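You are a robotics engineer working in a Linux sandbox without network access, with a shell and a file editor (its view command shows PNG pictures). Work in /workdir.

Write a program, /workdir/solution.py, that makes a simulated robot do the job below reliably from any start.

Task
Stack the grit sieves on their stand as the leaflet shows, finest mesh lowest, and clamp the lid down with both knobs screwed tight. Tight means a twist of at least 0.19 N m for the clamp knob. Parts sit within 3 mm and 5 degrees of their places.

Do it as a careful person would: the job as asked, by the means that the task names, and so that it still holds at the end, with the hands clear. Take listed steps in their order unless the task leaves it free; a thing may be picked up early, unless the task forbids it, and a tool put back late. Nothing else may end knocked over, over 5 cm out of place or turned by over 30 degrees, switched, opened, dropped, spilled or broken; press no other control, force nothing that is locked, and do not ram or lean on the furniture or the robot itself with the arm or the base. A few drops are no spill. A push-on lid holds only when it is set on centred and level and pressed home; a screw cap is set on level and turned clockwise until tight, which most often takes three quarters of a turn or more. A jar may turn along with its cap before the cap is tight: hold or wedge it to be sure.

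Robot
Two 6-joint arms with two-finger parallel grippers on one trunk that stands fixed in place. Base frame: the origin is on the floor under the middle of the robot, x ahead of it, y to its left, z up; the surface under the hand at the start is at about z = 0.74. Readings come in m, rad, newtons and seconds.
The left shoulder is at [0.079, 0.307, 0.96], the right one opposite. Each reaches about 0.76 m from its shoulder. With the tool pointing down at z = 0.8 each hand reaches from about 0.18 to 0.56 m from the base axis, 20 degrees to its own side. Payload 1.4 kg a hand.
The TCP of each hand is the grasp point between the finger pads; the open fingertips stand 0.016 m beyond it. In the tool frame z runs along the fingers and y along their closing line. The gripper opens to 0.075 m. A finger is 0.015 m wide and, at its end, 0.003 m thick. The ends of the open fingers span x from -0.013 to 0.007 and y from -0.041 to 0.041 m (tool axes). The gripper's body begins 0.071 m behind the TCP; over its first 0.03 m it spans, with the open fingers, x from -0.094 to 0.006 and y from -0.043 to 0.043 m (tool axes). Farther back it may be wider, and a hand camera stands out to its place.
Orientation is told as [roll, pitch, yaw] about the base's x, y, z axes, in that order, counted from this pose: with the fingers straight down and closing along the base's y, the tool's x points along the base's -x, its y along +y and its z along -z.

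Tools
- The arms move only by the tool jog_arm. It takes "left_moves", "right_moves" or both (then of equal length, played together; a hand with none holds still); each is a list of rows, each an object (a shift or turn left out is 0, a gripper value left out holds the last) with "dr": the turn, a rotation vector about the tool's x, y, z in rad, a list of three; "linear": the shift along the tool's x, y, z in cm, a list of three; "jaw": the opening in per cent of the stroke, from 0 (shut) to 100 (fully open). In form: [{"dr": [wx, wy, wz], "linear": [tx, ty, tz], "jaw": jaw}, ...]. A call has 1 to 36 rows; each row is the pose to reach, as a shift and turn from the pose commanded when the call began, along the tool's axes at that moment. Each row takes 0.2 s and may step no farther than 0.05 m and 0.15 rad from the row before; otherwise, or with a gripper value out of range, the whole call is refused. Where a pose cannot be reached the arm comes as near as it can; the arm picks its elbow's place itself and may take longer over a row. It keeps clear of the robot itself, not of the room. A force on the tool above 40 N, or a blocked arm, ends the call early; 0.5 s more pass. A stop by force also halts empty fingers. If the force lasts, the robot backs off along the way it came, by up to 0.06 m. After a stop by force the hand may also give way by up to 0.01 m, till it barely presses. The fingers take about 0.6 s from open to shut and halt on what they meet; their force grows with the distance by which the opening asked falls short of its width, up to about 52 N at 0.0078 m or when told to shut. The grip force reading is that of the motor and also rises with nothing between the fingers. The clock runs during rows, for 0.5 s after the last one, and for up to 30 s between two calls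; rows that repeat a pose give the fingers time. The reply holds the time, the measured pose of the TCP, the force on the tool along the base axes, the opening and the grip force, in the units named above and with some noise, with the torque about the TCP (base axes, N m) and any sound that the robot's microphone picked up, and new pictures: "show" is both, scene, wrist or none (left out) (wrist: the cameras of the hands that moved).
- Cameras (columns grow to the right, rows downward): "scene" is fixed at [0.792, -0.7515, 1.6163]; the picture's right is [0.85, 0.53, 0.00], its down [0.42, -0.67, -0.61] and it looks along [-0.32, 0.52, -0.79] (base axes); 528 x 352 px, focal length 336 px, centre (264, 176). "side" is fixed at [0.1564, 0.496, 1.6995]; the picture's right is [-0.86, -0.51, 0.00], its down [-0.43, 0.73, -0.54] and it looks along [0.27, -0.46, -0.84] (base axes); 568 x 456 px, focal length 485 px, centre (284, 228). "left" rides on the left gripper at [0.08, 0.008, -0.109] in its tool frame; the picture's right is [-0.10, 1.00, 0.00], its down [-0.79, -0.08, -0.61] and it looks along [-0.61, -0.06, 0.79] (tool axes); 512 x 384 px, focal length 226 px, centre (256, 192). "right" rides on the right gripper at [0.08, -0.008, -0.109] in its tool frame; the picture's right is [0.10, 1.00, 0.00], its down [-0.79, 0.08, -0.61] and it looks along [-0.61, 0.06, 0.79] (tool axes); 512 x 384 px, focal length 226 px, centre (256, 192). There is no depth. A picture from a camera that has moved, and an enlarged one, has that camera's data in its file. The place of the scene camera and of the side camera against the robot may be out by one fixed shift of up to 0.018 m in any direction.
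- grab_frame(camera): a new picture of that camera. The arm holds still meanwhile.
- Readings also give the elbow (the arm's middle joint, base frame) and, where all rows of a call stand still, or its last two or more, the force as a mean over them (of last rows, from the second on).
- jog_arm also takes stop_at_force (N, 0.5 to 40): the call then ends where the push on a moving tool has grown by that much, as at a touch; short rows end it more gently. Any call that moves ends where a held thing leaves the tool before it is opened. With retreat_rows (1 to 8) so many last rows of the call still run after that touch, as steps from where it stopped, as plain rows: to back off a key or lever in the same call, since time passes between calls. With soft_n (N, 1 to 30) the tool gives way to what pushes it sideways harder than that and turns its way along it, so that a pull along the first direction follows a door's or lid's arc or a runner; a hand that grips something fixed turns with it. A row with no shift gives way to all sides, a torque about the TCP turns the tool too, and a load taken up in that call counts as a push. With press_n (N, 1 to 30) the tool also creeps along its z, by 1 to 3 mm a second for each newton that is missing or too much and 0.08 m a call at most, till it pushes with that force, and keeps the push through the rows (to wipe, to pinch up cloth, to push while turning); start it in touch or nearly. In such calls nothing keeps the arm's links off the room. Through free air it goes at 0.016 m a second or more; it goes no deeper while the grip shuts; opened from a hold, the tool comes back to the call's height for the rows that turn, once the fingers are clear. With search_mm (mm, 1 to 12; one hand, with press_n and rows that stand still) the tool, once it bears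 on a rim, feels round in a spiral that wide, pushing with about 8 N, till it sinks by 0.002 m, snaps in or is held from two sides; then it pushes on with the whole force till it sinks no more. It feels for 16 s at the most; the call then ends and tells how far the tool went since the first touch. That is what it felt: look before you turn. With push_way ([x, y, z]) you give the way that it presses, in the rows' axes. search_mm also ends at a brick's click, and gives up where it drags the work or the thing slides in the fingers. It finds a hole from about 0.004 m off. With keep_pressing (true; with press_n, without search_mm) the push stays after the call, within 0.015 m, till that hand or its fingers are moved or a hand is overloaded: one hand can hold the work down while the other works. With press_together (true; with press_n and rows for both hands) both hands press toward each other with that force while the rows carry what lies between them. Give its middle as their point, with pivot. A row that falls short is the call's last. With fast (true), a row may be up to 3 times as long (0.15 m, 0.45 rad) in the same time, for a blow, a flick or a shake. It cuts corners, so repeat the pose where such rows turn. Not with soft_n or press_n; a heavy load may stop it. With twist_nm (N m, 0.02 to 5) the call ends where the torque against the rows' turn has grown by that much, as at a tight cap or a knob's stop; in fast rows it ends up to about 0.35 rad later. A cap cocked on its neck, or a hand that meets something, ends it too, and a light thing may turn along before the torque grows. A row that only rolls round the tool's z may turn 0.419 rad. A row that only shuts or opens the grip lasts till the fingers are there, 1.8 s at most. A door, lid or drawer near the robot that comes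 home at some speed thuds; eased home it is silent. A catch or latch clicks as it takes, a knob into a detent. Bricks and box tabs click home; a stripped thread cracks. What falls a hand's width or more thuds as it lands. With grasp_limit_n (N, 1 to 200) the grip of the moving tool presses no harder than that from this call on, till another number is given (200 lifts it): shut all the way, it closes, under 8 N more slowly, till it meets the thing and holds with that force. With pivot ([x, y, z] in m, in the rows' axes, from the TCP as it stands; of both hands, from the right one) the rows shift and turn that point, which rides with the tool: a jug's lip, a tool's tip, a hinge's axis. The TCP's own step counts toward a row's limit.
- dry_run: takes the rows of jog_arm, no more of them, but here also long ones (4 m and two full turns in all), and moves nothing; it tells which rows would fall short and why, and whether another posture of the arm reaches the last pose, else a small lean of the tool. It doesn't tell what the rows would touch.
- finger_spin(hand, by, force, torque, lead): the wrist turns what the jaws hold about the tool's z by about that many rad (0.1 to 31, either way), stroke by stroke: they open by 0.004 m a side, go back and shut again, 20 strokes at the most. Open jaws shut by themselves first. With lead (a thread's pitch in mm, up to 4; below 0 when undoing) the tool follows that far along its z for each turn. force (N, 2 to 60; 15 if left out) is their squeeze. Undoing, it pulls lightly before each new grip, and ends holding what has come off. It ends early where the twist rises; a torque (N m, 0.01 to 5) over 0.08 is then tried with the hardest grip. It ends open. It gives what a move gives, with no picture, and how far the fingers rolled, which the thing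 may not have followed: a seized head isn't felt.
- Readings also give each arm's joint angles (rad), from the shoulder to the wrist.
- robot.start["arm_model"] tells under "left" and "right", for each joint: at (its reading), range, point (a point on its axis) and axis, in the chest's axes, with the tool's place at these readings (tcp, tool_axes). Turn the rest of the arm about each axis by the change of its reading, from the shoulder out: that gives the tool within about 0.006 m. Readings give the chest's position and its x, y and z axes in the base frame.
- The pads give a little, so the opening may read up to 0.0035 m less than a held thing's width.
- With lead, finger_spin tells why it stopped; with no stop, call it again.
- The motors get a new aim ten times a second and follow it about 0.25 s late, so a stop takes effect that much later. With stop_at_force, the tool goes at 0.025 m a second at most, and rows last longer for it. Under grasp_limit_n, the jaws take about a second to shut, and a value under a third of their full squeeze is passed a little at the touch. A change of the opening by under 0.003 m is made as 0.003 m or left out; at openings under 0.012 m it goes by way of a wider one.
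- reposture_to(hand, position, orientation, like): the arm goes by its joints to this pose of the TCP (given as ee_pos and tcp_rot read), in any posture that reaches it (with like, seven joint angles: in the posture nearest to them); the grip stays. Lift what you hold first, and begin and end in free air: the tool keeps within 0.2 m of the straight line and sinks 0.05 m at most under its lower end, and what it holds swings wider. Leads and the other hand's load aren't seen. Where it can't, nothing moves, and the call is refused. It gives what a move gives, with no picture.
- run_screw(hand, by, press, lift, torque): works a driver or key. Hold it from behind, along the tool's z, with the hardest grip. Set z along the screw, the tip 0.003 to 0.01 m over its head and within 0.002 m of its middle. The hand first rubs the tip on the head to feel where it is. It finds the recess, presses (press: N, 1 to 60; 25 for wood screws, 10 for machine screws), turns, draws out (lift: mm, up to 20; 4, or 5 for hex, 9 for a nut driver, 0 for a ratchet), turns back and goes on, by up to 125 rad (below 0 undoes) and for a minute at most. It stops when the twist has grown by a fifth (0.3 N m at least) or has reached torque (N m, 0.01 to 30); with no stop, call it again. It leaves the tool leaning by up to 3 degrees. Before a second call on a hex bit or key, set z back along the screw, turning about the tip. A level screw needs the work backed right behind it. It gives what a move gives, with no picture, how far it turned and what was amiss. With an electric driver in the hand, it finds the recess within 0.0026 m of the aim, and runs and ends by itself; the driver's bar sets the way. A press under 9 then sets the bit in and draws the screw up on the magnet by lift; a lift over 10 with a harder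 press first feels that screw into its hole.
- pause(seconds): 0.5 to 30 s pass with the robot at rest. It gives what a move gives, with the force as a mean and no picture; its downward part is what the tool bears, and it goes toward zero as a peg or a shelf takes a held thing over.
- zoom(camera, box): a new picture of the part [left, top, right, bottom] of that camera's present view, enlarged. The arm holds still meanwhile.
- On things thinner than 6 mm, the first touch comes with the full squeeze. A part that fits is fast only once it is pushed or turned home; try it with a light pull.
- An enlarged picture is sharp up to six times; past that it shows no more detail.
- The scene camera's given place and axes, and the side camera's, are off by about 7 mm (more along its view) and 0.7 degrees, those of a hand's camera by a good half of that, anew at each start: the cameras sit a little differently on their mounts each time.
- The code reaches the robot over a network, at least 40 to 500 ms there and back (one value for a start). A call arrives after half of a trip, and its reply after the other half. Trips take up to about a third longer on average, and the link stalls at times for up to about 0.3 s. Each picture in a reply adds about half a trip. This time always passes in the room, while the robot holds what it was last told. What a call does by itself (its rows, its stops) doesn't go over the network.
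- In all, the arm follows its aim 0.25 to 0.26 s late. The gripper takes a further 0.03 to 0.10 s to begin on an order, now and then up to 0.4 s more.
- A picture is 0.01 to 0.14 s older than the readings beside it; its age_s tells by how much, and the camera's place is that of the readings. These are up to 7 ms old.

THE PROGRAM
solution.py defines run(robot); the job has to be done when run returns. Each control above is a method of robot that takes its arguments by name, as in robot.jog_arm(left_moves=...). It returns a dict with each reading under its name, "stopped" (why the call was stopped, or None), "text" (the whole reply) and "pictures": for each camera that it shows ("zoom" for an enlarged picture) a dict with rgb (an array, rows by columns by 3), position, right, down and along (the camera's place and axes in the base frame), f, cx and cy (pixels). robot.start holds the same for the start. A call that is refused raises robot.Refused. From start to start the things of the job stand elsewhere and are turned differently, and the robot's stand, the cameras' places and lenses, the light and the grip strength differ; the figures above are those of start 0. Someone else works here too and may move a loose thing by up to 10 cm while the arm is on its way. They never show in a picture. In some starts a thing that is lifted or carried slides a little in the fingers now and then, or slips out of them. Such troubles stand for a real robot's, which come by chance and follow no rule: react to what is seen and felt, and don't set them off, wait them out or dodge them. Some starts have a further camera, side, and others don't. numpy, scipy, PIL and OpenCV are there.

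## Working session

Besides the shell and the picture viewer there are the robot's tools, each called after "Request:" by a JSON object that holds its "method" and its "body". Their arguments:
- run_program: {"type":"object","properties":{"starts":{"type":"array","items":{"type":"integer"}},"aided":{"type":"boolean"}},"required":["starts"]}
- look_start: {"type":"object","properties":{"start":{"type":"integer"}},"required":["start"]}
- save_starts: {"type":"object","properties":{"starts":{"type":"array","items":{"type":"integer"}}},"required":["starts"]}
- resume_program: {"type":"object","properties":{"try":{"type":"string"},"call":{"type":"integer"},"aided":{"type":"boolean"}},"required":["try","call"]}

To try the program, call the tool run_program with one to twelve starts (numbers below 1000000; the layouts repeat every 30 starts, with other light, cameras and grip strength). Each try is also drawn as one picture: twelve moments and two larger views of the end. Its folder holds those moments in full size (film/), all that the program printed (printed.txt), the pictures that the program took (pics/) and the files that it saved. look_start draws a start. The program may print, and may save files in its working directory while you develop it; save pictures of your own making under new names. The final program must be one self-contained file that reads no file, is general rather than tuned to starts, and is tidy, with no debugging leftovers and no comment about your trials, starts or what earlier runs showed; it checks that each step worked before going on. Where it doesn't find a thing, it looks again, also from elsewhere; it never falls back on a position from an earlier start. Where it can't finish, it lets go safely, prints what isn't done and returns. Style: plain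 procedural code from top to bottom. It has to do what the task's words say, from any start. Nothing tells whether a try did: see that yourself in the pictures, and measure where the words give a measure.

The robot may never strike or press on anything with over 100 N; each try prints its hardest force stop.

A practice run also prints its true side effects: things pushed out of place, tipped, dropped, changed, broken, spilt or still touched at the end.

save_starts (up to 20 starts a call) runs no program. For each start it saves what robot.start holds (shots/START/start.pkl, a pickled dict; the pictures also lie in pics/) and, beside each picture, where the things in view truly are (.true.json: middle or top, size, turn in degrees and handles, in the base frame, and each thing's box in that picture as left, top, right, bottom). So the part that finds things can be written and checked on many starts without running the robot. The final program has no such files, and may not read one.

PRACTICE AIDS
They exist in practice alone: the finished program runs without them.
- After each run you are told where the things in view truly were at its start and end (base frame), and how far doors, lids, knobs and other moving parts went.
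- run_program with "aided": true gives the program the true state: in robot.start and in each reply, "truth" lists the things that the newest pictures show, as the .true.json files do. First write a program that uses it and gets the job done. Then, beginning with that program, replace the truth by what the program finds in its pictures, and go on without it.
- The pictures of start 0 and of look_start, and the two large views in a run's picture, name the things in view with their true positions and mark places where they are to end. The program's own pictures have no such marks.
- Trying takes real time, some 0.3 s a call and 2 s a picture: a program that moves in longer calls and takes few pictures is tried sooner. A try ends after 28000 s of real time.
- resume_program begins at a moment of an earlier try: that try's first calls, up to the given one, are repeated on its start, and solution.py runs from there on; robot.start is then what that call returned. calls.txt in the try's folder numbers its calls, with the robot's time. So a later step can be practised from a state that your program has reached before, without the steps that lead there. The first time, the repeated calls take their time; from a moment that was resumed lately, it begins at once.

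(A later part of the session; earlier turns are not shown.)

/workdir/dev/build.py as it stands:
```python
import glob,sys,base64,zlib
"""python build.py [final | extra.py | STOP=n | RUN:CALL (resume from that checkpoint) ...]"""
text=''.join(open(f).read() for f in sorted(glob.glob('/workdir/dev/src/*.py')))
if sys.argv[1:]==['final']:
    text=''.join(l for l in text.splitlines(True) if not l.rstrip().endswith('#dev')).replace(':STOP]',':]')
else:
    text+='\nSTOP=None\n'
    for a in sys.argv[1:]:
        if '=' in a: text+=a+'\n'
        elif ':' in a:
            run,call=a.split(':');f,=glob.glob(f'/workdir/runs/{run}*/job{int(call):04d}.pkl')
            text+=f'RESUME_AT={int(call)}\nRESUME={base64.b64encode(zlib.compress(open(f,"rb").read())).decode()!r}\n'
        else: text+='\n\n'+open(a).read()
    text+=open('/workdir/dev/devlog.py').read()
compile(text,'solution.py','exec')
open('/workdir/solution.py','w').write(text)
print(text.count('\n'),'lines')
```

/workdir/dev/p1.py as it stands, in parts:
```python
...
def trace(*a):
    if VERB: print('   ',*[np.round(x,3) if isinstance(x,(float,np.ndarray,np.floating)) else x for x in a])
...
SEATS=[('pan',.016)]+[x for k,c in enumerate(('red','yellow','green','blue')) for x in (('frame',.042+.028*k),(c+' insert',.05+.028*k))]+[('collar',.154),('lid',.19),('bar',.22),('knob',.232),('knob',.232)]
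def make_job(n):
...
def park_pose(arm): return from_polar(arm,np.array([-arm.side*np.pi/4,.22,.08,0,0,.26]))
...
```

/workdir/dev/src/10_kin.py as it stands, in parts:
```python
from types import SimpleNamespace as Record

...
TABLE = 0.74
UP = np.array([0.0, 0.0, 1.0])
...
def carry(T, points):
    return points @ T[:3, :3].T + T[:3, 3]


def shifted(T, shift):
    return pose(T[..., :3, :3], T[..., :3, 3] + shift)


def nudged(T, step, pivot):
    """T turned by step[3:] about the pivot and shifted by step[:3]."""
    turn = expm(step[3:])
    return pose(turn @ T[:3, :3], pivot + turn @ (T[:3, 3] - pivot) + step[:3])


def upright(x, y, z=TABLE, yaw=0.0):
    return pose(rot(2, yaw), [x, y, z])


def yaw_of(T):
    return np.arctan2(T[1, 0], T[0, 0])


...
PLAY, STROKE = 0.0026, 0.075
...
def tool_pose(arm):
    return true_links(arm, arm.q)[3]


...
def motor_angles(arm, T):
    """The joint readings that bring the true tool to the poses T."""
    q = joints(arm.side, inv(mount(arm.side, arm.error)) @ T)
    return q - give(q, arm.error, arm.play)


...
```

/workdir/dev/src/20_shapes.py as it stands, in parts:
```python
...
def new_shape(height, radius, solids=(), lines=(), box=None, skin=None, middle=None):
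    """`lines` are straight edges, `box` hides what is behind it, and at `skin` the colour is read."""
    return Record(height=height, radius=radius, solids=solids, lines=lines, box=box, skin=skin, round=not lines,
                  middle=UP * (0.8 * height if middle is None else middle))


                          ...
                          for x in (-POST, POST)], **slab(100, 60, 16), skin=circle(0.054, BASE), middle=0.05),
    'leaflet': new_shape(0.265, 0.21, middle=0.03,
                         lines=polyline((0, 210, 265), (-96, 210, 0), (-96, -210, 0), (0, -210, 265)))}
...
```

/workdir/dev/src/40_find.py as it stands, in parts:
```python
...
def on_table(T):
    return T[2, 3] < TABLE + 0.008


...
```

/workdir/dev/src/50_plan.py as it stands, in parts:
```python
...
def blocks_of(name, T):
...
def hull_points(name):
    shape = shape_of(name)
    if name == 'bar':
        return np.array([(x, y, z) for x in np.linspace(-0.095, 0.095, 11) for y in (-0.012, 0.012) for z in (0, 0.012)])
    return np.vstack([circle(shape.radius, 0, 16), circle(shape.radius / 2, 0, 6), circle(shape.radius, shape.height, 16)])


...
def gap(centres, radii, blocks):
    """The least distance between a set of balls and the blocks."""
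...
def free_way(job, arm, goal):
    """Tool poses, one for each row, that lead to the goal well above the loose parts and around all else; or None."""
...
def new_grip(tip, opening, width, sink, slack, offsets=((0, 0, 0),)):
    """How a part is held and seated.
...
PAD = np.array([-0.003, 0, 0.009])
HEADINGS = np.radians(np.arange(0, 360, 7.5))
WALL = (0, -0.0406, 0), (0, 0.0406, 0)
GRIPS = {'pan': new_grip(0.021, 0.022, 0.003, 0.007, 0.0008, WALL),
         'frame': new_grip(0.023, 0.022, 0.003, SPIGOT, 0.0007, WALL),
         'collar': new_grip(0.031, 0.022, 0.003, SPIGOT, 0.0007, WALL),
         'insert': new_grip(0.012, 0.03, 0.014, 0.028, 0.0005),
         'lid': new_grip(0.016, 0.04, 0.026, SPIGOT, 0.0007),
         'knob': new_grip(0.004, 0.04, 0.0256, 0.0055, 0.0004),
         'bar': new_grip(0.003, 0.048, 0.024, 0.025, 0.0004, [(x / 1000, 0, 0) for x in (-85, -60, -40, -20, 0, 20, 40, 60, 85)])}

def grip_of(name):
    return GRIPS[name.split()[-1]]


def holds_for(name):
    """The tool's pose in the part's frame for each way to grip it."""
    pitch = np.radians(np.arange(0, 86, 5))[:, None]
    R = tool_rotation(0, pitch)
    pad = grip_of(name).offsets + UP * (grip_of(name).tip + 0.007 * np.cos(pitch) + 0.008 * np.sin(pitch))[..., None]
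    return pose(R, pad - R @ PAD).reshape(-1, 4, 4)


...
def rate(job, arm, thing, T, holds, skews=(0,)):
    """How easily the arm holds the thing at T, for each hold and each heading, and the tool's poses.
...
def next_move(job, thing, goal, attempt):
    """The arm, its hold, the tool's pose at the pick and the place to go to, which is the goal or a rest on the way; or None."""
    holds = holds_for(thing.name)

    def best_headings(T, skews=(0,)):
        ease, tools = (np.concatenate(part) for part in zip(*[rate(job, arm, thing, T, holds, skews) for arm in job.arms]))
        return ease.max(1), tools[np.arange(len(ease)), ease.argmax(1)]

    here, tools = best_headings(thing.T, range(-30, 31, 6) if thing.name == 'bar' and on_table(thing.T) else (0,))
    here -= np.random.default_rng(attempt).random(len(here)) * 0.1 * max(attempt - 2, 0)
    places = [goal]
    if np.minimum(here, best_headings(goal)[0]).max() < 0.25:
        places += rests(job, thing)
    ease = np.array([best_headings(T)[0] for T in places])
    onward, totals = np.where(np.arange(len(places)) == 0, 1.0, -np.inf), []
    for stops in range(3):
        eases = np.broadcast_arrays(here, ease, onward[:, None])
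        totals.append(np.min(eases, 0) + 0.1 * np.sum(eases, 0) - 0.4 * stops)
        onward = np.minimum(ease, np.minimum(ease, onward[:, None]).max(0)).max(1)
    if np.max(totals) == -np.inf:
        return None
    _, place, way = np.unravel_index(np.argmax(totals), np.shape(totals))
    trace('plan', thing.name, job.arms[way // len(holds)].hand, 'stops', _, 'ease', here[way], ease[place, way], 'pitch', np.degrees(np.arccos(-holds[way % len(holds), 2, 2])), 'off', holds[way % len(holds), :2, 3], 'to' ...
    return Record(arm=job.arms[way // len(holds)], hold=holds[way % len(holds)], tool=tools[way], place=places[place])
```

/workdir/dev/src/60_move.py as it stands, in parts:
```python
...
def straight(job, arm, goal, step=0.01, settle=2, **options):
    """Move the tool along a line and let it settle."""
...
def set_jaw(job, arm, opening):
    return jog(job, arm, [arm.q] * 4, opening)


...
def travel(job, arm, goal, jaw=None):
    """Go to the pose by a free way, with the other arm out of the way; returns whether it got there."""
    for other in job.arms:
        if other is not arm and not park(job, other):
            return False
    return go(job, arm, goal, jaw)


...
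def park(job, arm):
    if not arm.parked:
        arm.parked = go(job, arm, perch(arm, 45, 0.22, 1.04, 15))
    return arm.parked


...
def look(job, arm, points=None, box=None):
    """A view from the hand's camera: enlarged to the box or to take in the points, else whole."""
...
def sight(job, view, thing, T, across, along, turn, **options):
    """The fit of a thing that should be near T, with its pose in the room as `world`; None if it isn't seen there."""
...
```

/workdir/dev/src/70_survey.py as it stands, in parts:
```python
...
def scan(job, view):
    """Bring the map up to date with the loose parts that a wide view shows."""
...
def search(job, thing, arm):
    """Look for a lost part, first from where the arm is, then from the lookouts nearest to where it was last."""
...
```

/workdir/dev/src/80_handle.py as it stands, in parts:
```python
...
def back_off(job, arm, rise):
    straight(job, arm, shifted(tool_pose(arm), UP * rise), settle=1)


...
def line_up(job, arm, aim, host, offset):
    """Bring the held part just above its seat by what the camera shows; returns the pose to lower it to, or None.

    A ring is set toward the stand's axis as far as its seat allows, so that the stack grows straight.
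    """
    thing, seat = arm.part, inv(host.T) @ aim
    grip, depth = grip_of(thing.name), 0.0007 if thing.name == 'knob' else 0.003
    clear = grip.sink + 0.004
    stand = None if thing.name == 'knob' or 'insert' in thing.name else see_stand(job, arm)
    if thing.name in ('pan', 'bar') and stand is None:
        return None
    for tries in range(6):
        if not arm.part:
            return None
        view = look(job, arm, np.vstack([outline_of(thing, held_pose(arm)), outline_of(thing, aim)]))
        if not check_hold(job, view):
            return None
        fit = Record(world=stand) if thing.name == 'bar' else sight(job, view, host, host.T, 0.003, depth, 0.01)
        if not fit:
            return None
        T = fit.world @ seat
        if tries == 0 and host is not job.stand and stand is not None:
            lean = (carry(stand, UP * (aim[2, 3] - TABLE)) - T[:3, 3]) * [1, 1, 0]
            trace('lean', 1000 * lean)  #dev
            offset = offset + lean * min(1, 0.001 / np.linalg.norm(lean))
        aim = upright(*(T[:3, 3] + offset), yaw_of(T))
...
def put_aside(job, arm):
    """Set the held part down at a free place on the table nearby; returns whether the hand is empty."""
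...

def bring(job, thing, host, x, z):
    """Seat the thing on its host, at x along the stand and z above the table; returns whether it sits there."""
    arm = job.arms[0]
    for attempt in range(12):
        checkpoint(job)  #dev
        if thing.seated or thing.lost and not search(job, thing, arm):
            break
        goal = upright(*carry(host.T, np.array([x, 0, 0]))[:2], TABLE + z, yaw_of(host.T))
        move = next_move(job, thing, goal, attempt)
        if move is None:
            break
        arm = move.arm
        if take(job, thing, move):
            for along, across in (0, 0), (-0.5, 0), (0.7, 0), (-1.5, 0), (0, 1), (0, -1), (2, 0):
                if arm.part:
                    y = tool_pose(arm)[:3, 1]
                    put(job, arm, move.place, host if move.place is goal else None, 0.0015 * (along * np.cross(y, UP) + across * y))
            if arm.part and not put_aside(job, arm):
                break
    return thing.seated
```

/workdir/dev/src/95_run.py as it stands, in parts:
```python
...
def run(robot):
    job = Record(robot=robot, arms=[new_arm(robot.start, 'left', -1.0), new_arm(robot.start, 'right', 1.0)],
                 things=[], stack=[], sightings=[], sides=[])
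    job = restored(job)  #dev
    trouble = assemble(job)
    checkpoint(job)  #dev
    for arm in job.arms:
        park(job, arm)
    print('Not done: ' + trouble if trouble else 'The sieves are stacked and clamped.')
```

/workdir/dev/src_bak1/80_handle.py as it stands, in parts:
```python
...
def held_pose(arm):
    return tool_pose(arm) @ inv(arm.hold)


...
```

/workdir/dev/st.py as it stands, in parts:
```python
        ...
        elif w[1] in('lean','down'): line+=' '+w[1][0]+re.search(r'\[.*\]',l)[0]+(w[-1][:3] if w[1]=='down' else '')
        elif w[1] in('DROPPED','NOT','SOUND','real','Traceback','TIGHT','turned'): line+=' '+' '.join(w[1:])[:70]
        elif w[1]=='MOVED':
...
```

```bash
cd /workdir/dev && grep -v '^[0-9]*   jog' /workdir/runs/019_start10/trace.txt | awk '!/stroke/ || (++n%5==0)' | cut -c1-170
```

```text
424 plan knob left stops 0 ease 0.858 0.644 pitch 40.0 off [-0.008 0] to [0.545 0.1 0.981]
427   see knob sc 0.66 sh 1.00 d [-0.4 1.1 1.3] tilt 0.1 sd [0.1 0.1 0.1] v0427_0.jpg
429   see knob sc 0.68 sh 1.00 d [-1.3 0.6 0.9] tilt 0.3 sd [0.1 0.2 0.1] v0429_1.jpg
432 width 24.7
434   see knob sc 0.70 sh 0.73 d [-0.3 -0.6 -1.1] tilt 0.4 sd [0.1 0.2 0.1] v0434_2.jpg
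434   see knob sc 0.70 sh 0.73 d [-0.3 -0.6 -1.1] tilt 0.4 sd [0.1 0.2 0.1] v0434_3.jpg
436   see knob sc 0.78 sh 0.74 d [0.2 -0.1 -0.2] tilt 0.1 sd [0.2 0.1 0.1] v0436_4.jpg
436   see knob sc 0.78 sh 0.74 d [0.2 -0.1 -0.2] tilt 0.1 sd [0.2 0.1 0.1] v0436_5.jpg
436   see stand sc 0.53 sh 0.04 d [-1.1 0.2 -0.1] tilt 0.5 sd [2.8 2.4 1.1] v0436_6.jpg
436 miss [0.5 -0.5 19.3] tilt 0.137 yaw -0.12
439   see knob sc 0.75 sh 0.73 d [-0.1 0.1 0.1] tilt 0.2 sd [0.2 0.1 0.1] v0439_7.jpg
439   see knob sc 0.75 sh 0.73 d [-0.1 0.1 0.1] tilt 0.2 sd [0.2 0.1 0.1] v0439_8.jpg
439   see stand sc 0.52 sh 0.03 d [0.7 0.1 0] tilt 0.5 sd [4.3 2.9 1.7] v0439_9.jpg
439 miss [-1.6 0.8 -0] tilt 0.181 yaw -0.0793
441   see knob sc 0.74 sh 0.74 d [-0 0 -0] tilt 0.5 sd [0.2 0.1 0.1] v0441_10.jpg
441   see knob sc 0.74 sh 0.74 d [-0 0 -0] tilt 0.5 sd [0.2 0.1 0.1] v0441_11.jpg
441   see stand sc 0.54 sh 0.03 d [-0.1 0.5 -0.4] tilt 0.6 sd [2.5 2.3 0.9] v0441_12.jpg
441 miss [0.4 -0 3.0] tilt 0.477 yaw -0.0898
443   see knob sc 0.75 sh 0.73 d [0 -0.1 -0] tilt 0.2 sd [0.2 0.1 0.1] v0443_13.jpg
443   see knob sc 0.75 sh 0.73 d [0 -0.1 -0] tilt 0.2 sd [0.2 0.1 0.1] v0443_14.jpg
443   see stand sc 0.72 sh 0.02 d [3.3 -1.6 1.5] tilt 0.5 sd [4.7 3.0 1.8] v0443_15.jpg
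443 miss [0.2 -0.1 -3.5] tilt 0.154 yaw 0.411
446   see knob sc 0.75 sh 0.73 d [0 -0 -0] tilt 0.4 sd [0.2 0.1 0.1] v0446_16.jpg
446   see knob sc 0.75 sh 0.73 d [0 -0 -0] tilt 0.4 sd [0.2 0.1 0.1] v0446_17.jpg
446   see stand sc 0.57 sh 0.03 d [0.1 0.4 0] tilt 0.7 sd [2.5 2.3 0.9] v0446_18.jpg
446 miss [-1.1 1.0 0.9] tilt 0.381 yaw -0.00429
450   see knob sc 0.76 sh 0.73 d [-0.1 0.1 0] tilt 0.4 sd [0.2 0.1 0.1] v0450_19.jpg
450   see knob sc 0.76 sh 0.73 d [-0.1 0.1 0] tilt 0.4 sd [0.2 0.1 0.1] v0450_20.jpg
450   see stand sc 0.59 sh 0.03 d [-0 0.6 -0.1] tilt 0.8 sd [2.3 2.2 0.8] v0450_21.jpg
450 miss [0.1 0.4 0.7] tilt 0.448 yaw -0.263
452   see knob sc 0.74 sh 0.69 d [0.1 -0.1 -0] tilt 1.5 sd [0.2 0.1 0.1] v0452_22.jpg
452   see knob sc 0.74 sh 0.69 d [0.1 -0.1 -0] tilt 1.5 sd [0.2 0.1 0.1] v0452_23.jpg
452 down [3.5 -1.6 5.5] tilt 1.5
455   see knob sc 0.78 sh 0.73 d [-0.1 0 0] tilt 0.1 sd [0.2 0.1 0.1] v0455_24.jpg
455   see knob sc 0.78 sh 0.73 d [-0.1 0 0] tilt 0.1 sd [0.2 0.1 0.1] v0455_25.jpg
455   see stand sc 0.57 sh 0.04 d [-0.6 -0 0.1] tilt 0.4 sd [2.6 2.3 1.0] v0455_26.jpg
455 miss [-0.7 0.7 15.1] tilt 0.102 yaw -0.0927
459   see knob sc 0.76 sh 0.73 d [0 0 0] tilt 0.1 sd [0.2 0.1 0.1] v0459_27.jpg
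459   see knob sc 0.76 sh 0.73 d [0 0 0] tilt 0.1 sd [0.2 0.1 0.1] v0459_28.jpg
459   see stand sc 0.45 sh 0.03 d [-2.2 0.3 -1.3] tilt 0.8 sd [2.7 2.4 1.0] v0459_29.jpg
459 miss [-0 0.2 0.5] tilt 0.0577 yaw -0.0623
461   see knob sc 0.68 sh 0.73 d [-0.2 0.1 0] tilt 0.1 sd [0.2 0.1 0.1] v0461_30.jpg
461   see knob sc 0.68 sh 0.73 d [-0.2 0.1 0] tilt 0.1 sd [0.2 0.1 0.1] v0461_31.jpg
461 down [-0.2 0.3 1.8] tilt 0.0946
464   see knob sc 0.63 sh 1.00 d [-0.6 0.3 2.0] tilt 0.1 sd [0.2 0.1 0.1] v0464_32.jpg
464 plan knob left stops 0 ease 0.945 0.731 pitch 15.0 off [-0.005 0] to [0.418 0.19 0.981]
467   see knob sc 0.68 sh 1.00 d [0.1 1.5 0.4] tilt 0.0 sd [0.1 0.1 0.2] v0467_33.jpg
469   see knob sc 0.65 sh 1.00 d [-0.1 1.3 0.5] tilt 0.1 sd [0.1 0.1 0.2] v0469_34.jpg
472 width 24.5
474   see knob sc 0.69 sh 0.69 d [0.4 -1.4 -1.3] tilt 0.2 sd [0.1 0.1 0.1] v0474_35.jpg
474   see knob sc 0.69 sh 0.69 d [0.4 -1.4 -1.3] tilt 0.2 sd [0.1 0.1 0.1] v0474_36.jpg
476   see knob sc 0.66 sh 0.68 d [-0.3 0.1 0.1] tilt 0.1 sd [0.2 0.1 0.2] v0476_37.jpg
476   see knob sc 0.66 sh 0.68 d [-0.3 0.1 0.2] tilt 0.1 sd [0.2 0.1 0.2] v0476_38.jpg
476   see stand sc 0.58 sh 0.07 d [-1.6 -0.5 -0.6] tilt 0.3 sd [0.7 0.3 0.7] v0476_39.jpg
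476 miss [1.3 -0.3 19.4] tilt 0.0913 yaw -0.274
480   see knob sc 0.61 sh 0.68 d [-0.1 0 0.1] tilt 0.2 sd [0.2 0.1 0.1] v0480_40.jpg
480   see knob sc 0.61 sh 0.68 d [-0.1 0 0.1] tilt 0.2 sd [0.2 0.1 0.1] v0480_41.jpg
480   see stand sc 0.76 sh 0.02 d [-0.9 1.3 0.3] tilt 0.5 sd [0.9 0.5 0.9] v0480_42.jpg
480 miss [-1.0 -1.2 -0.3] tilt 0.241 yaw -0.00375
484   see knob sc 0.59 sh 0.68 d [-0 0 -0] tilt 0.3 sd [0.2 0.1 0.2] v0484_43.jpg
484   see knob sc 0.59 sh 0.68 d [0 0 -0] tilt 0.3 sd [0.2 0.1 0.2] v0484_44.jpg
484   see stand sc 0.79 sh 0.02 d [-0.9 0.5 0.3] tilt 0.3 sd [0.9 0.5 0.9] v0484_45.jpg
484 miss [0.3 0.3 -1.0] tilt 0.279 yaw -0.0124
486   see knob sc 0.63 sh 0.69 d [0 0 -0.1] tilt 0.2 sd [0.2 0.1 0.1] v0486_46.jpg
486   see knob sc 0.63 sh 0.69 d [0 0 -0.1] tilt 0.2 sd [0.2 0.1 0.1] v0486_47.jpg
486 down [0.3 0.3 -1.2] tilt 0.215
489   see knob sc 0.57 sh 1.00 d [-0 0.7 -0.9] tilt 0.4 sd [0.2 0.1 0.2] v0489_48.jpg
489 plan tighten left stops 0 merit 0.176 pitch 35.0 range 60.0
491   see knob sc 0.59 sh 1.00 d [0.2 0 -0.3] tilt 0.3 sd [0.2 0.1 0.1] v0491_49.jpg
493   see knob sc 0.62 sh 1.00 d [-0.1 0.1 0.5] tilt 0.1 sd [0.2 0.1 0.1] v0493_50.jpg
513 stroke 0.824 twist 0.0256 F [-1.0 0.1 -1.2] off [0.047 -0.29 -0.242]
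533 stroke 1.6 twist 0.0388 F [-2.3 1.1 2.3] off [-0.352 -1.1 1.2]
553 stroke 2.5 twist 0.0315 F [-0.6 0.3 -0.4] off [0.408 0.129 -0.042]
573 stroke 3.3 twist 0.00346 F [-3.1 -0.9 -1.7] off [0.196 0.196 -0.759]
593 stroke 4.1 twist 0.0142 F [1.0 0.4 2.9] off [-0.877 -1.4 1.8]
613 stroke 4.9 twist -0.0345 F [0 0 -1.5] off [-0.686 -0.002 -0.027]
633 stroke 5.8 twist -0.00675 F [1.3 -1.2 -5.3] off [0.409 0.273 -3.7]
645 twist 0.0811 F [-1.5 0.4 -0.3] at -0.989
646 twist 0.116 F [-0.6 -0.1 3.2] at -2.6
647 twist 0.23 F [0.4 -0.6 0.9] at -4.6
648 twist 0.192 F [-0.1 -0.8 1.6] at -6.3
649 twist 0.45 F [2.2 -3.2 1.9] at -8.1
650 twist 0.366 F [0.3 -1.4 2.5] at -9.7
650 TIGHT turns 6.0 idle 0.0345 [0.45 0.366] [0.3 -1.4 2.5]
653   see knob sc 0.52 sh 1.00 d [-0.3 -0.4 -0.4] tilt 0.1 sd [0.2 0 0.1] v0653_51.jpg
653 plan tighten left stops 0 merit 0.647 pitch 15.0 range 90.0
655   see knob sc 0.53 sh 1.00 d [0.4 -0.7 -0.2] tilt 0.2 sd [0.2 0.1 0.2] v0655_52.jpg
657   see knob sc 0.49 sh 1.00 d [-0.5 0.2 0.4] tilt 0.1 sd [0.2 0.1 0.2] v0657_53.jpg
669 stroke 0.745 twist -0.0159 F [-0.3 1.3 1.0] off [-0.822 0.931 0.961]
689 stroke 2.0 twist 0.0159 F [-0.9 -0.1 -0.1] off [0.189 -0.218 0.214]
709 stroke 3.2 twist -0.00175 F [1.9 0.1 2.6] off [-0.636 0.683 0.152]
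729 stroke 4.5 twist 0.00534 F [-0.3 -0.9 0.3] off [0.702 0.006 -1.2]
749 stroke 5.7 twist -0.0193 F [-1.5 -1.1 0.1] off [0.911 0.076 0.574]
761 twist 0.175 F [-0.4 -0.7 2.5] at -0.476
762 twist 0.261 F [1.3 -1.0 2.9] at -2.1
763 twist 0.27 F [0.3 -1.3 2.0] at -4.1
764 twist 0.305 F [0.3 -0.2 2.7] at -5.8
765 twist 0.316 F [0.8 -0.2 0] at -7.2
766 twist 0.398 F [0.6 -0.8 2.5] at -9.1
766 TIGHT turns 6.0 idle 0.0268 [0.316 0.398] [0.6 -0.8 2.5]
769   see knob sc 0.46 sh 1.00 d [0.2 -0.6 -0.4] tilt 0.4 sd [0.2 0 0.2] v0769_54.jpg
770 real time 2733.1 cpu 12.0
```

```bash
cd /workdir/dev
cat > sub.py <<'EOF'
def sub(f,a,b,n=1):
    s=open('/workdir/dev/src/'+f).read();assert s.count(a)>=1,(f,a);open('/workdir/dev/src/'+f,'w').write(s.replace(a,b) if n==0 else s.replace(a,b,n))
def cut(f,a,b,new):
    s=open('/workdir/dev/src/'+f).read();i=s.index(a);j=s.index(b,i+1) if b else len(s);open('/workdir/dev/src/'+f,'w').write(s[:i]+new+s[j:])
EOF
python - <<'EOF'
from sub import *
sub('80_handle.py',"grip, depth = grip_of(thing.name), 0.0007 if thing.name == 'knob' else 0.003","grip, doubt = grip_of(thing.name), (0.0013, 0.0013, 0.002) if thing.name == 'knob' else (0.003, 0.003, 0.01)")
sub('80_handle.py',"sight(job, view, host, host.T, 0.003, depth, 0.01)","sight(job, view, host, host.T, *doubt)")
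sub('80_handle.py','''def bring(job''','''def let_go(job, arm):
    """Empty the hand: at a free place if one can be reached, else by lowering the part until it touches."""
    if arm.part and not put_aside(job, arm):
        straight(job, arm, shifted(tool_pose(arm), UP * (TABLE - held_pose(arm)[2, 3])), stop_at_force=6)
        arm.part = None
        set_jaw(job, arm, min(arm.width + 0.016, STROKE))
        back_off(job, arm, 0.06)


def bring(job''')
sub('95_run.py','''    for arm in job.arms:
        park(job, arm)
''','''    for arm in job.arms:
        let_go(job, arm)
        park(job, arm)
''')
EOF
cat p3.py | head -30; OMP_NUM_THREADS=1 python - <<'EOF'
from p1 import *
for n in range(20):
    job=make_job(n);b=[t for t in job.things if t.name=='bar'][0];l=job.things[-1]
    print(n,'bar',b.T[:2,3],round(np.degrees(yaw_of(b.T))),'stand',job.stand.T[:2,3],round(np.degrees(yaw_of(job.stand.T))),'leaflet',l.T[:2,3])
EOF
ls /workdir/shots/2/pics /workdir/runs/008_start2/pics | head -60 | tr '\n' ' '
```

```text
exec(open('p2.py').read().split("for what,T,sk")[0])
def table(things,what,T,sk):
    keep=job.things;job.things=things
    for arm in job.arms:
        e,_=rate(job,arm,bar,T,H,sk);e=e.reshape(18,9,2,len(sk))
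        idx=np.argwhere(e>-9)
        print(what,arm.hand,len(idx),sorted({(int(abs(sk[k])),int(5*i),int(1000*GRIPS['bar'].offsets[j,0]),int(d)) for i,j,d,k in idx})[:14])
    job.things=keep
sk=list(range(-66,67,6))
table(job.things,'all',bar.T,sk)
table([t for t in job.things if t.name!='leaflet'],'no leaflet',bar.T,sk)
table([t for t in job.things if t.name in('leaflet','stand','bar')],'no stack',bar.T,sk)
table([bar],'alone',bar.T,sk)
table([bar],'place alone',goal,[0])
table(job.things,'place',goal,[0])
0 bar [ 0.312 -0.134] 83 stand [ 0.46  -0.093] -88 leaflet [ 0.76  -0.093]
1 bar [ 0.259 -0.379] 78 stand [ 0.504 -0.221] 9 leaflet [ 0.734 -0.221]
2 bar [ 0.651 -0.216] 100 stand [ 0.496 -0.2  ] -90 leaflet [ 0.826 -0.124]
3 bar [0.388 0.048] -90 stand [0.535 0.049] -139 leaflet [0.765 0.049]
4 bar [ 0.297 -0.237] -71 stand [ 0.471 -0.285] -180 leaflet [ 0.77  -0.405]
5 bar [0.238 0.109] 88 stand [0.406 0.14 ] 4 leaflet [0.716 0.14 ]
6 bar [0.348 0.074] -81 stand [0.477 0.054] -85 leaflet [ 0.707 -0.022]
7 bar [ 0.485 -0.122] -156 stand [0.459 0.057] -92 leaflet [0.726 0.027]
8 bar [0.296 0.14 ] -86 stand [0.486 0.125] -115 leaflet [0.699 0.096]
9 bar [ 0.545 -0.103] -154 stand [0.468 0.135] -88 leaflet [0.748 0.135]
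10 bar [0.336 0.15 ] -90 stand [0.488 0.143] 145 leaflet [0.743 0.153]
11 bar [0.386 0.1  ] -90 stand [0.488 0.104] -87 leaflet [0.768 0.104]
12 bar [0.306 0.23 ] 101 stand [0.513 0.11 ] 58 leaflet [0.785 0.195]
13 bar [0.335 0.023] 62 stand [0.496 0.1  ] -90 leaflet [0.776 0.1  ]
14 bar [ 0.351 -0.149] -88 stand [ 0.5   -0.171] -160 leaflet [ 0.73  -0.171]
15 bar [ 0.341 -0.009] -113 stand [0.579 0.002] -87 leaflet [ 0.823 -0.012]
16 bar [0.597 0.145] 88 stand [0.496 0.1  ] -90 leaflet [ 0.785 -0.005]
17 bar [0.293 0.107] -79 stand [0.487 0.142] -102 leaflet [0.717 0.142]
18 bar [ 0.374 -0.029] -38 stand [0.557 0.003] -95 leaflet [0.787 0.003]
19 bar [ 0.266 -0.206] -65 stand [ 0.459 -0.263] -8 leaflet [ 0.689 -0.263]
/workdir/runs/008_start2/pics: 000_left.json 000_left.png 000_right.json 000_right.png 000_scene.json 000_scene.png 000_side.json 000_side.png 008_zoom.json 008_zoom.png 009_zoom.json 009_zoom.png 011_zoom.json 011_zoom.png 013_zoom.json 013_zoom.png 016_zoom.json 016_zoom.png 018_zoom.json 018_zoom.png 019_zoom.json 019_zoom.png 022_zoom.json 022_zoom.png 023_zoom.json 023_zoom.png 024_left.json 024_left.png 026_zoom.json 026_zoom.png 027_zoom.json 027_zoom.png 030_zoom.json 030_zoom.png 031_zoom.json 031_zoom.png 033_zoom.json 033_zoom.png 034_zoom.json 034_zoom.png 037_zoom.json 037_zoom.png 038_zoom.json 038_zoom.png 042_zoom.json 042_zoom.png 043_zoom.json 043_zoom.png 045_zoom.json 045_zoom.png 047_zoom.json 047_zoom.png 050_zoom.json 050_zoom.png 052_zoom.json 052_zoom.png 053_zoom.json 053_zoom.png 056_zoom.json 
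```

```bash
cd /workdir/dev && head -12 p2.py; OMP_NUM_THREADS=1 python p3.py 2 | cut -c1-330; python - <<'EOF'
import cv2,numpy as np
a=cv2.imread('/workdir/shots/2/pics/000_side.png');b=cv2.imread('/workdir/shots/2/pics/000_scene.png')
b=cv2.resize(b,None,fx=456/352,fy=456/352)
cv2.imwrite('/tmp/m.png',np.hstack([a,b]))
EOF
```

```text
from p1 import *
n=int(sys.argv[1])
job=make_job(n)
for name,z in SEATS[:-3]:
    th=[t for t in job.things if t.name==name and on_table(t.T)][0];th.T=job.stand.T@upright(0,0,z)
bar=[t for t in job.things if t.name=='bar'][0];goal=job.stand.T@upright(0,0,.22)
print('bar',bar.T[:2,3],np.degrees(yaw_of(bar.T)),'stand',goal[:2,3],np.degrees(yaw_of(goal)),[(t.name,t.T[:2,3]) for t in job.things if t.name in('knob','leaflet')])
H=holds_for('bar')
for what,T,sk in (('pick',bar.T,range(-30,31,6)),('pick45',bar.T,range(-48,49,6)),('place',goal,(0,))):
  for arm in job.arms:
    e,_=rate(job,arm,bar,T,H,sk);e=e.max(1).reshape(18,-1)
    print(what,arm.hand,[(5*i,int(1000*GRIPS['bar'].offsets[j,0]),round(float(e[i,j]),2)) for i,j in np.argwhere(e>-9)][:40])
bar [ 0.651 -0.216] 100.0 stand [ 0.496 -0.2  ] -90.0 [('knob', array([ 0.3  , -0.413])), ('knob', array([ 0.524, -0.542])), ('leaflet', array([ 0.826, -0.124]))]
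all left 0 []
all right 1 [(36, 50, -20, 0)]
no leaflet left 0 []
no leaflet right 39 [(36, 50, -40, 0), (36, 50, -20, 0), (42, 45, -60, 0), (42, 45, -40, 0), (42, 50, -85, 0), (42, 50, -60, 0), (42, 50, -40, 0), (42, 50, -20, 0), (48, 35, -40, 1), (48, 40, -60, 0), (48, 40, -40, 0), (48, 45, -85, 0), (48, 45, -60, 0), (48, 45, -40, 0)]
no stack left 0 []
no stack right 4 [(24, 50, 60, 1), (30, 45, 85, 0), (36, 40, 20, 1), (36, 50, -20, 0)]
alone left 0 []
alone right 410 [(24, 50, 60, 1), (24, 50, 85, 0), (24, 50, 85, 1), (30, 45, 20, 1), (30, 45, 40, 1), (30, 45, 60, 0), (30, 45, 60, 1), (30, 45, 85, 0), (30, 45, 85, 1), (30, 50, -20, 1), (30, 50, 0, 1), (30, 50, 20, 0), (30, 50, 20, 1), (30, 50, 40, 0)]
place alone left 20 [(0, 60, -85, 0), (0, 65, -85, 0), (0, 65, -60, 0), (0, 65, -40, 0), (0, 70, -85, 0), (0, 70, -60, 0), (0, 70, -40, 0), (0, 70, -20, 0), (0, 70, 0, 0), (0, 75, -85, 0), (0, 75, -60, 0), (0, 75, -40, 0), (0, 75, -20, 0), (0, 75, 0, 0)]
place alone right 2 [(0, 45, 60, 1), (0, 45, 85, 1)]
place left 17 [(0, 60, -85, 0), (0, 65, -85, 0), (0, 65, -60, 0), (0, 65, -40, 0), (0, 70, -85, 0), (0, 70, -60, 0), (0, 70, -40, 0), (0, 70, -20, 0), (0, 75, -85, 0), (0, 75, -60, 0), (0, 75, -40, 0), (0, 80, -85, 0), (0, 80, -60, 0), (0, 80, -40, 0)]
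place right 0 []
```

View /tmp/m.png

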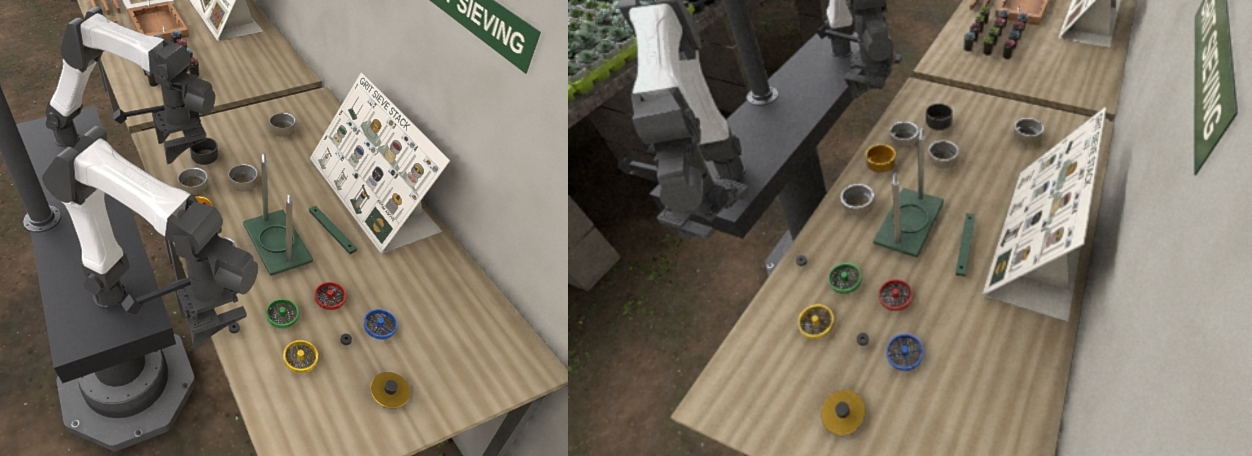

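```bash
cd /workdir/dev && python - <<'EOF'
from sub import *
sub('50_plan.py',"HEADINGS = np.radians(np.arange(0, 360, 7.5))\n","HEADINGS, SKEWS = np.radians(np.arange(0, 360, 7.5)), range(-30, 31, 6)\n")
sub('50_plan.py',"best_headings(thing.T, range(-30, 31, 6) if","best_headings(thing.T, SKEWS if")
s=open('src/50_plan.py').read()
s+='''

def best_drag(job, bar):
    """The arm and the tool's first and last pose to draw one end of the bar round to where it can be gripped."""
    rest = Record(**{**vars(job), 'things': [thing for thing in job.things if thing is not bar]})
    blocks = [b for thing in rest.things for b in blocks_of(thing.name, thing.T)]
    fingers, drags = Record(name='knob'), [Record(merit=-np.inf)]
    for end, turn in product((-1, 1), np.radians([-40, -30, -20, 20, 30, 40])):
        after = nudged(bar.T, np.r_[0, 0, 0, turn * UP], carry(bar.T, np.array([-0.09 * end, 0, 0])))
        if gap(carry(after, hull_points('bar')), 0.008, blocks) > 0:
            grip = max(rate(job, arm, bar, after, holds_for('bar'), SKEWS)[0].max() for arm in job.arms)
            first, last = (upright(*carry(T, np.array([0.065, -np.sign(turn) * y, 0]) * end)[:2]) for T, y in ((bar.T, 0.045), (after, 0.022)))
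            for arm in job.arms:
                (ease, tools), (more, _) = rate(job, arm, fingers, first, holds_for('knob')), rate(rest, arm, fingers, last, holds_for('knob'))
                best = np.unravel_index(np.minimum(ease, more).argmax(), ease.shape)
                drags.append(Record(arm=arm, first=tools[best], last=shifted(tools[best], (last - first)[:3, 3]),
                                    merit=min(ease[best], more[best], 0.3) + max(grip, -1)))
                trace('drag', end, np.degrees(turn), arm.hand, ease[best], more[best], grip, best)  #dev
    return max(drags, key=lambda drag: drag.merit)
'''
open('src/50_plan.py','w').write(s)
sub('10_kin.py',"from types import","from itertools import product\nfrom types import")
sub('80_handle.py','''def let_go(job''','''def drag(job, bar):
    """Turn the bar on the table with the fingertips; returns whether there was a way to."""
    way = best_drag(job, bar)
    if way.merit == -np.inf or not travel(job, way.arm, shifted(way.first, UP * 0.07), GRIPS['knob'].opening):
        return False
    scan(job, look(job, way.arm))
    if not straight(job, way.arm, way.first, stop_at_force=8):
        straight(job, way.arm, way.last, stop_at_force=8)
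    back_off(job, way.arm, 0.07)
    bar.lost = True
    return search(job, bar, way.arm)


def let_go(job''')
sub('80_handle.py','''        if move is None:
            break
''','''        if move is None:
            if thing.name == 'bar' and on_table(thing.T) and drag(job, thing):
                continue
            break
''')
EOF
cat > p6.py <<'EOF'
import sys;sys.argv.append('v')
from p1 import *
n=int(sys.argv[1])
job=make_job(n)
for a in job.arms: a.q=motor_angles(a,park_pose(a))
for name,z in SEATS[:-3]:
    th=[t for t in job.things if t.name==name and on_table(t.T)][0];th.T=job.stand.T@upright(0,0,z);th.seated=True
bar=[t for t in job.things if t.name=='bar'][0];goal=job.stand.T@upright(0,0,.221)
t0=time.time();d=best_drag(job,bar);print(d.merit,d.first[:3,3],d.last[:3,3],time.time()-t0, free_way(job,d.arm,shifted(d.first,UP*.07)) is not None)
T0=bar.T
for a in (-20,-30,-40):
    bar.T=nudged(T0,np.r_[0,0,0,np.radians(a)*UP],carry(T0,np.array([.09,0,0])))
    for k in range(3):
        m=next_move(job,bar,goal,0)
        if m is None or m.place is goal: break
        bar.T=m.place
    print(a,m is not None)
EOF
OMP_NUM_THREADS=1 python p6.py 2 | cut -c1-200
```

```text
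    drag -1 -20.0 left -inf -inf 0.415 (np.int64(0), np.int64(0))
    drag -1 -20.0 right -inf -inf 0.415 (np.int64(0), np.int64(0))
    drag 1 -20.0 left -inf -inf -inf (np.int64(0), np.int64(0))
    drag 1 -20.0 right -inf -inf -inf (np.int64(0), np.int64(0))Traceback (most recent call last):
  File "/workdir/dev/p6.py", line 9, in <module>
    t0=time.time();d=best_drag(job,bar);print(d.merit,d.first[:3,3],d.last[:3,3],time.time()-t0, free_way(job,d.arm,shifted(d.first,UP*.07)) is not None)
                                                      ^^^^^^^
AttributeError: 'types.SimpleNamespace' object has no attribute 'first'
```

```bash
cd /workdir/dev && cat > p7.py <<'EOF'
from p1 import *
n=int(sys.argv[1])
job=make_job(n)
for a in job.arms: a.q=motor_angles(a,park_pose(a))
for name,z in SEATS[:-3]:
    th=[t for t in job.things if t.name==name and on_table(t.T)][0];th.T=job.stand.T@upright(0,0,z);th.seated=True
bar=[t for t in job.things if t.name=='bar'][0]
arm=job.arms[1];probe=Record(name='knob')
for op in (0.0,0.02):
  GRIPS['knob'].opening=op
  for x in (-.085,-.07):
    for y in (.025,.03,.035,.04):
        T=upright(*carry(bar.T,np.array([x,-y,0]))[:2]);out=[]
        for what,drop in (('all',()),('-leaflet',('leaflet',)),('-bar',('bar',)),('-stand',('stand',))):
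            j=Record(**{**vars(job),'things':[t for t in job.things if t.name not in drop]})
            e,_=rate(j,arm,probe,T,holds_for('knob'));i=np.unravel_index(e.argmax(),e.shape)
            out.append(f'{what} {e.max():.2f} p{5*i[0]} h{7.5*i[1]:.0f} n{(e>-9).sum()}')
        print(op,x,y,T[:2,3],' | '.join(out))
EOF
OMP_NUM_THREADS=1 python p7.py 2
```

```text
0.0 -0.085 0.025 [ 0.6904 -0.2954] all -0.00 p40 h22 n1 | -leaflet -0.00 p40 h22 n1 | -bar 0.59 p45 h30 n9 | -stand 0.07 p35 h8 n7
0.0 -0.085 0.03 [ 0.6953 -0.2945] all 0.15 p45 h22 n9 | -leaflet 0.15 p45 h22 n9 | -bar 0.52 p45 h30 n9 | -stand 0.23 p40 h8 n22
0.0 -0.085 0.035 [ 0.7002 -0.2936] all 0.36 p45 h30 n8 | -leaflet 0.36 p45 h30 n8 | -bar 0.46 p45 h30 n8 | -stand 0.46 p40 h8 n21
0.0 -0.085 0.04 [ 0.7052 -0.2928] all 0.32 p45 h30 n5 | -leaflet 0.33 p45 h30 n5 | -bar 0.32 p45 h30 n5 | -stand 0.38 p45 h0 n18
0.0 -0.07 0.025 [ 0.6878 -0.2806] all -inf p0 h0 n0 | -leaflet -inf p0 h0 n0 | -bar 0.42 p45 h38 n7 | -stand 0.07 p35 h8 n8
0.0 -0.07 0.03 [ 0.6927 -0.2797] all 0.13 p45 h38 n5 | -leaflet 0.13 p45 h38 n5 | -bar 0.36 p45 h38 n5 | -stand 0.23 p40 h8 n19
0.0 -0.07 0.035 [ 0.6976 -0.2789] all 0.25 p45 h38 n4 | -leaflet 0.25 p45 h38 n4 | -bar 0.25 p45 h38 n4 | -stand 0.46 p40 h8 n18
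0.0 -0.07 0.04 [ 0.7025 -0.278 ] all 0.05 p45 h38 n4 | -leaflet 0.05 p45 h38 n4 | -bar 0.05 p45 h38 n4 | -stand 0.48 p45 h8 n18
0.02 -0.085 0.025 [ 0.6904 -0.2954] all -inf p0 h0 n0 | -leaflet -inf p0 h0 n0 | -bar 0.59 p45 h30 n9 | -stand 0.08 p35 h8 n4
0.02 -0.085 0.03 [ 0.6953 -0.2945] all 0.10 p40 h22 n5 | -leaflet 0.10 p40 h22 n5 | -bar 0.52 p45 h30 n9 | -stand 0.24 p40 h8 n17
0.02 -0.085 0.035 [ 0.7002 -0.2936] all 0.21 p45 h30 n8 | -leaflet 0.21 p45 h30 n8 | -bar 0.32 p45 h30 n8 | -stand 0.46 p40 h8 n21
0.02 -0.085 0.04 [ 0.7052 -0.2928] all 0.07 p45 h30 n5 | -leaflet 0.33 p45 h30 n5 | -bar 0.07 p45 h30 n5 | -stand 0.37 p45 h0 n18
0.02 -0.07 0.025 [ 0.6878 -0.2806] all -inf p0 h0 n0 | -leaflet -inf p0 h0 n0 | -bar 0.42 p45 h38 n7 | -stand 0.06 p35 h8 n3
0.02 -0.07 0.03 [ 0.6927 -0.2797] all -0.00 p45 h30 n1 | -leaflet -0.00 p45 h30 n1 | -bar 0.36 p45 h38 n5 | -stand 0.21 p40 h8 n15
0.02 -0.07 0.035 [ 0.6976 -0.2789] all 0.14 p45 h38 n4 | -leaflet 0.14 p45 h38 n4 | -bar 0.25 p45 h38 n4 | -stand 0.44 p40 h8 n18
0.02 -0.07 0.04 [ 0.7025 -0.278 ] all 0.05 p45 h38 n4 | -leaflet 0.05 p45 h38 n4 | -bar 0.05 p45 h38 n4 | -stand 0.43 p40 h0 n18
```

```bash
cd /workdir/dev && python - <<'EOF'
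from sub import *
sub('20_shapes.py',"    'leaflet': new_shape(","    'point': new_shape(0.0, 0.0),\n    'leaflet': new_shape(")
sub('50_plan.py',"         'bar': new_grip(","         'point': new_grip(0.003, 0.0, 0.0, 0.0, 0.0),\n         'bar': new_grip(")
cut('50_plan.py','def best_drag',None,'''def best_drag(job, bar):
    """The arm and the tool's first and last pose to draw one end of the bar round to where it can be gripped."""
    rest = Record(**{**vars(job), 'things': [thing for thing in job.things if thing is not bar]})
    blocks = [b for thing in rest.things for b in blocks_of(thing.name, thing.T)]
    point, holds, drags = Record(name='point'), holds_for('point'), [Record(merit=-np.inf)]
    for end, turn in product((-1, 1), np.radians([-40, -30, -20, -12, 12, 20, 30, 40])):
        after = nudged(bar.T, np.r_[0, 0, 0, turn * UP], carry(bar.T, np.array([-0.09 * end, 0, 0])))
        if gap(carry(after, hull_points('bar')), 0.008, blocks) > 0:
            gain = max(rate(job, arm, bar, after, holds_for('bar'), SKEWS)[0].max() for arm in job.arms)
            first, last = (upright(*carry(T, end * np.array([0.082, -np.sign(turn) * aside, 0]))[:2])
                           for T, aside in ((bar.T, 0.035), (after, 0.022)))
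            for arm in job.arms:
                (ease, tools), (last_ease, last_tools) = rate(job, arm, point, first, holds), rate(rest, arm, point, last, holds)
                both = np.minimum(ease.max(1), last_ease.max(1))
                k = both.argmax()
                drags.append(Record(arm=arm, first=tools[k, ease[k].argmax()], last=last_tools[k, last_ease[k].argmax()],
                                    merit=min(both[k], 0.3) + max(gain, -1)))
                trace('drag', end, np.degrees(turn), arm.hand, both[k], gain, 5 * k, 7.5 * ease[k].argmax(), 7.5 * last_ease[k].argmax())  #dev
    return max(drags, key=lambda drag: drag.merit)
''')
sub('80_handle.py',"shifted(way.first, UP * 0.07), GRIPS['knob'].opening)","shifted(way.first, UP * 0.07), 0)")
EOF
OMP_NUM_THREADS=1 python p6.py 2 | cut -c1-200 | grep -v 'left -inf'
```

```text
    drag -1 -20.0 right 0.312 0.415 45 30.0 37.5
    drag -1 -12.0 right 0.312 0.291 45 30.0 30.0
    drag -1 12.0 right 0.502 -inf 40 30.0 30.0
    drag 1 -20.0 right -inf -inf 0 0.0 0.0
    drag 1 -12.0 right -inf -inf 0 0.0 0.0
    drag 1 12.0 right -inf -inf 0 0.0 0.0
0.714974384392424 [ 0.6924 -0.2949  0.7578] [ 0.6204 -0.3057  0.7578] 0.16852641105651855 True
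    plan bar right stops 1 ease 0.415 0.692 pitch 35.0 off [-0.068  0.   ] to [ 0.496 -0.2    0.96 ]
    plan bar left stops 0 ease 0.574 0.51 pitch 70.0 off [-0.069  0.   ] to [ 0.496 -0.2    0.961]
-20 True
    plan bar right stops 1 ease 0.2 0.853 pitch 25.0 off [-0.027  0.   ] to [ 0.496 -0.2    0.96 ]
    plan bar left stops 0 ease 0.574 0.51 pitch 70.0 off [-0.069  0.   ] to [ 0.496 -0.2    0.961]
-30 True
    plan bar right stops 1 ease -0.016 0.817 pitch 25.0 off [0.013 0.   ] to [ 0.496 -0.2    0.96 ]
    plan bar left stops 0 ease 0.537 0.485 pitch 80.0 off [-0.069  0.   ] to [ 0.496 -0.2    0.961]
-40 True
```

```bash
cd /workdir/dev && python - <<'EOF'
from sub import *
sub('80_handle.py',"    scan(job, look(job, way.arm))\n","")
EOF
sed -i "s/'TIGHT','turned')/'TIGHT','turned','REFUSED')/" st.py; python build.py
```

```text
1634 lines
```

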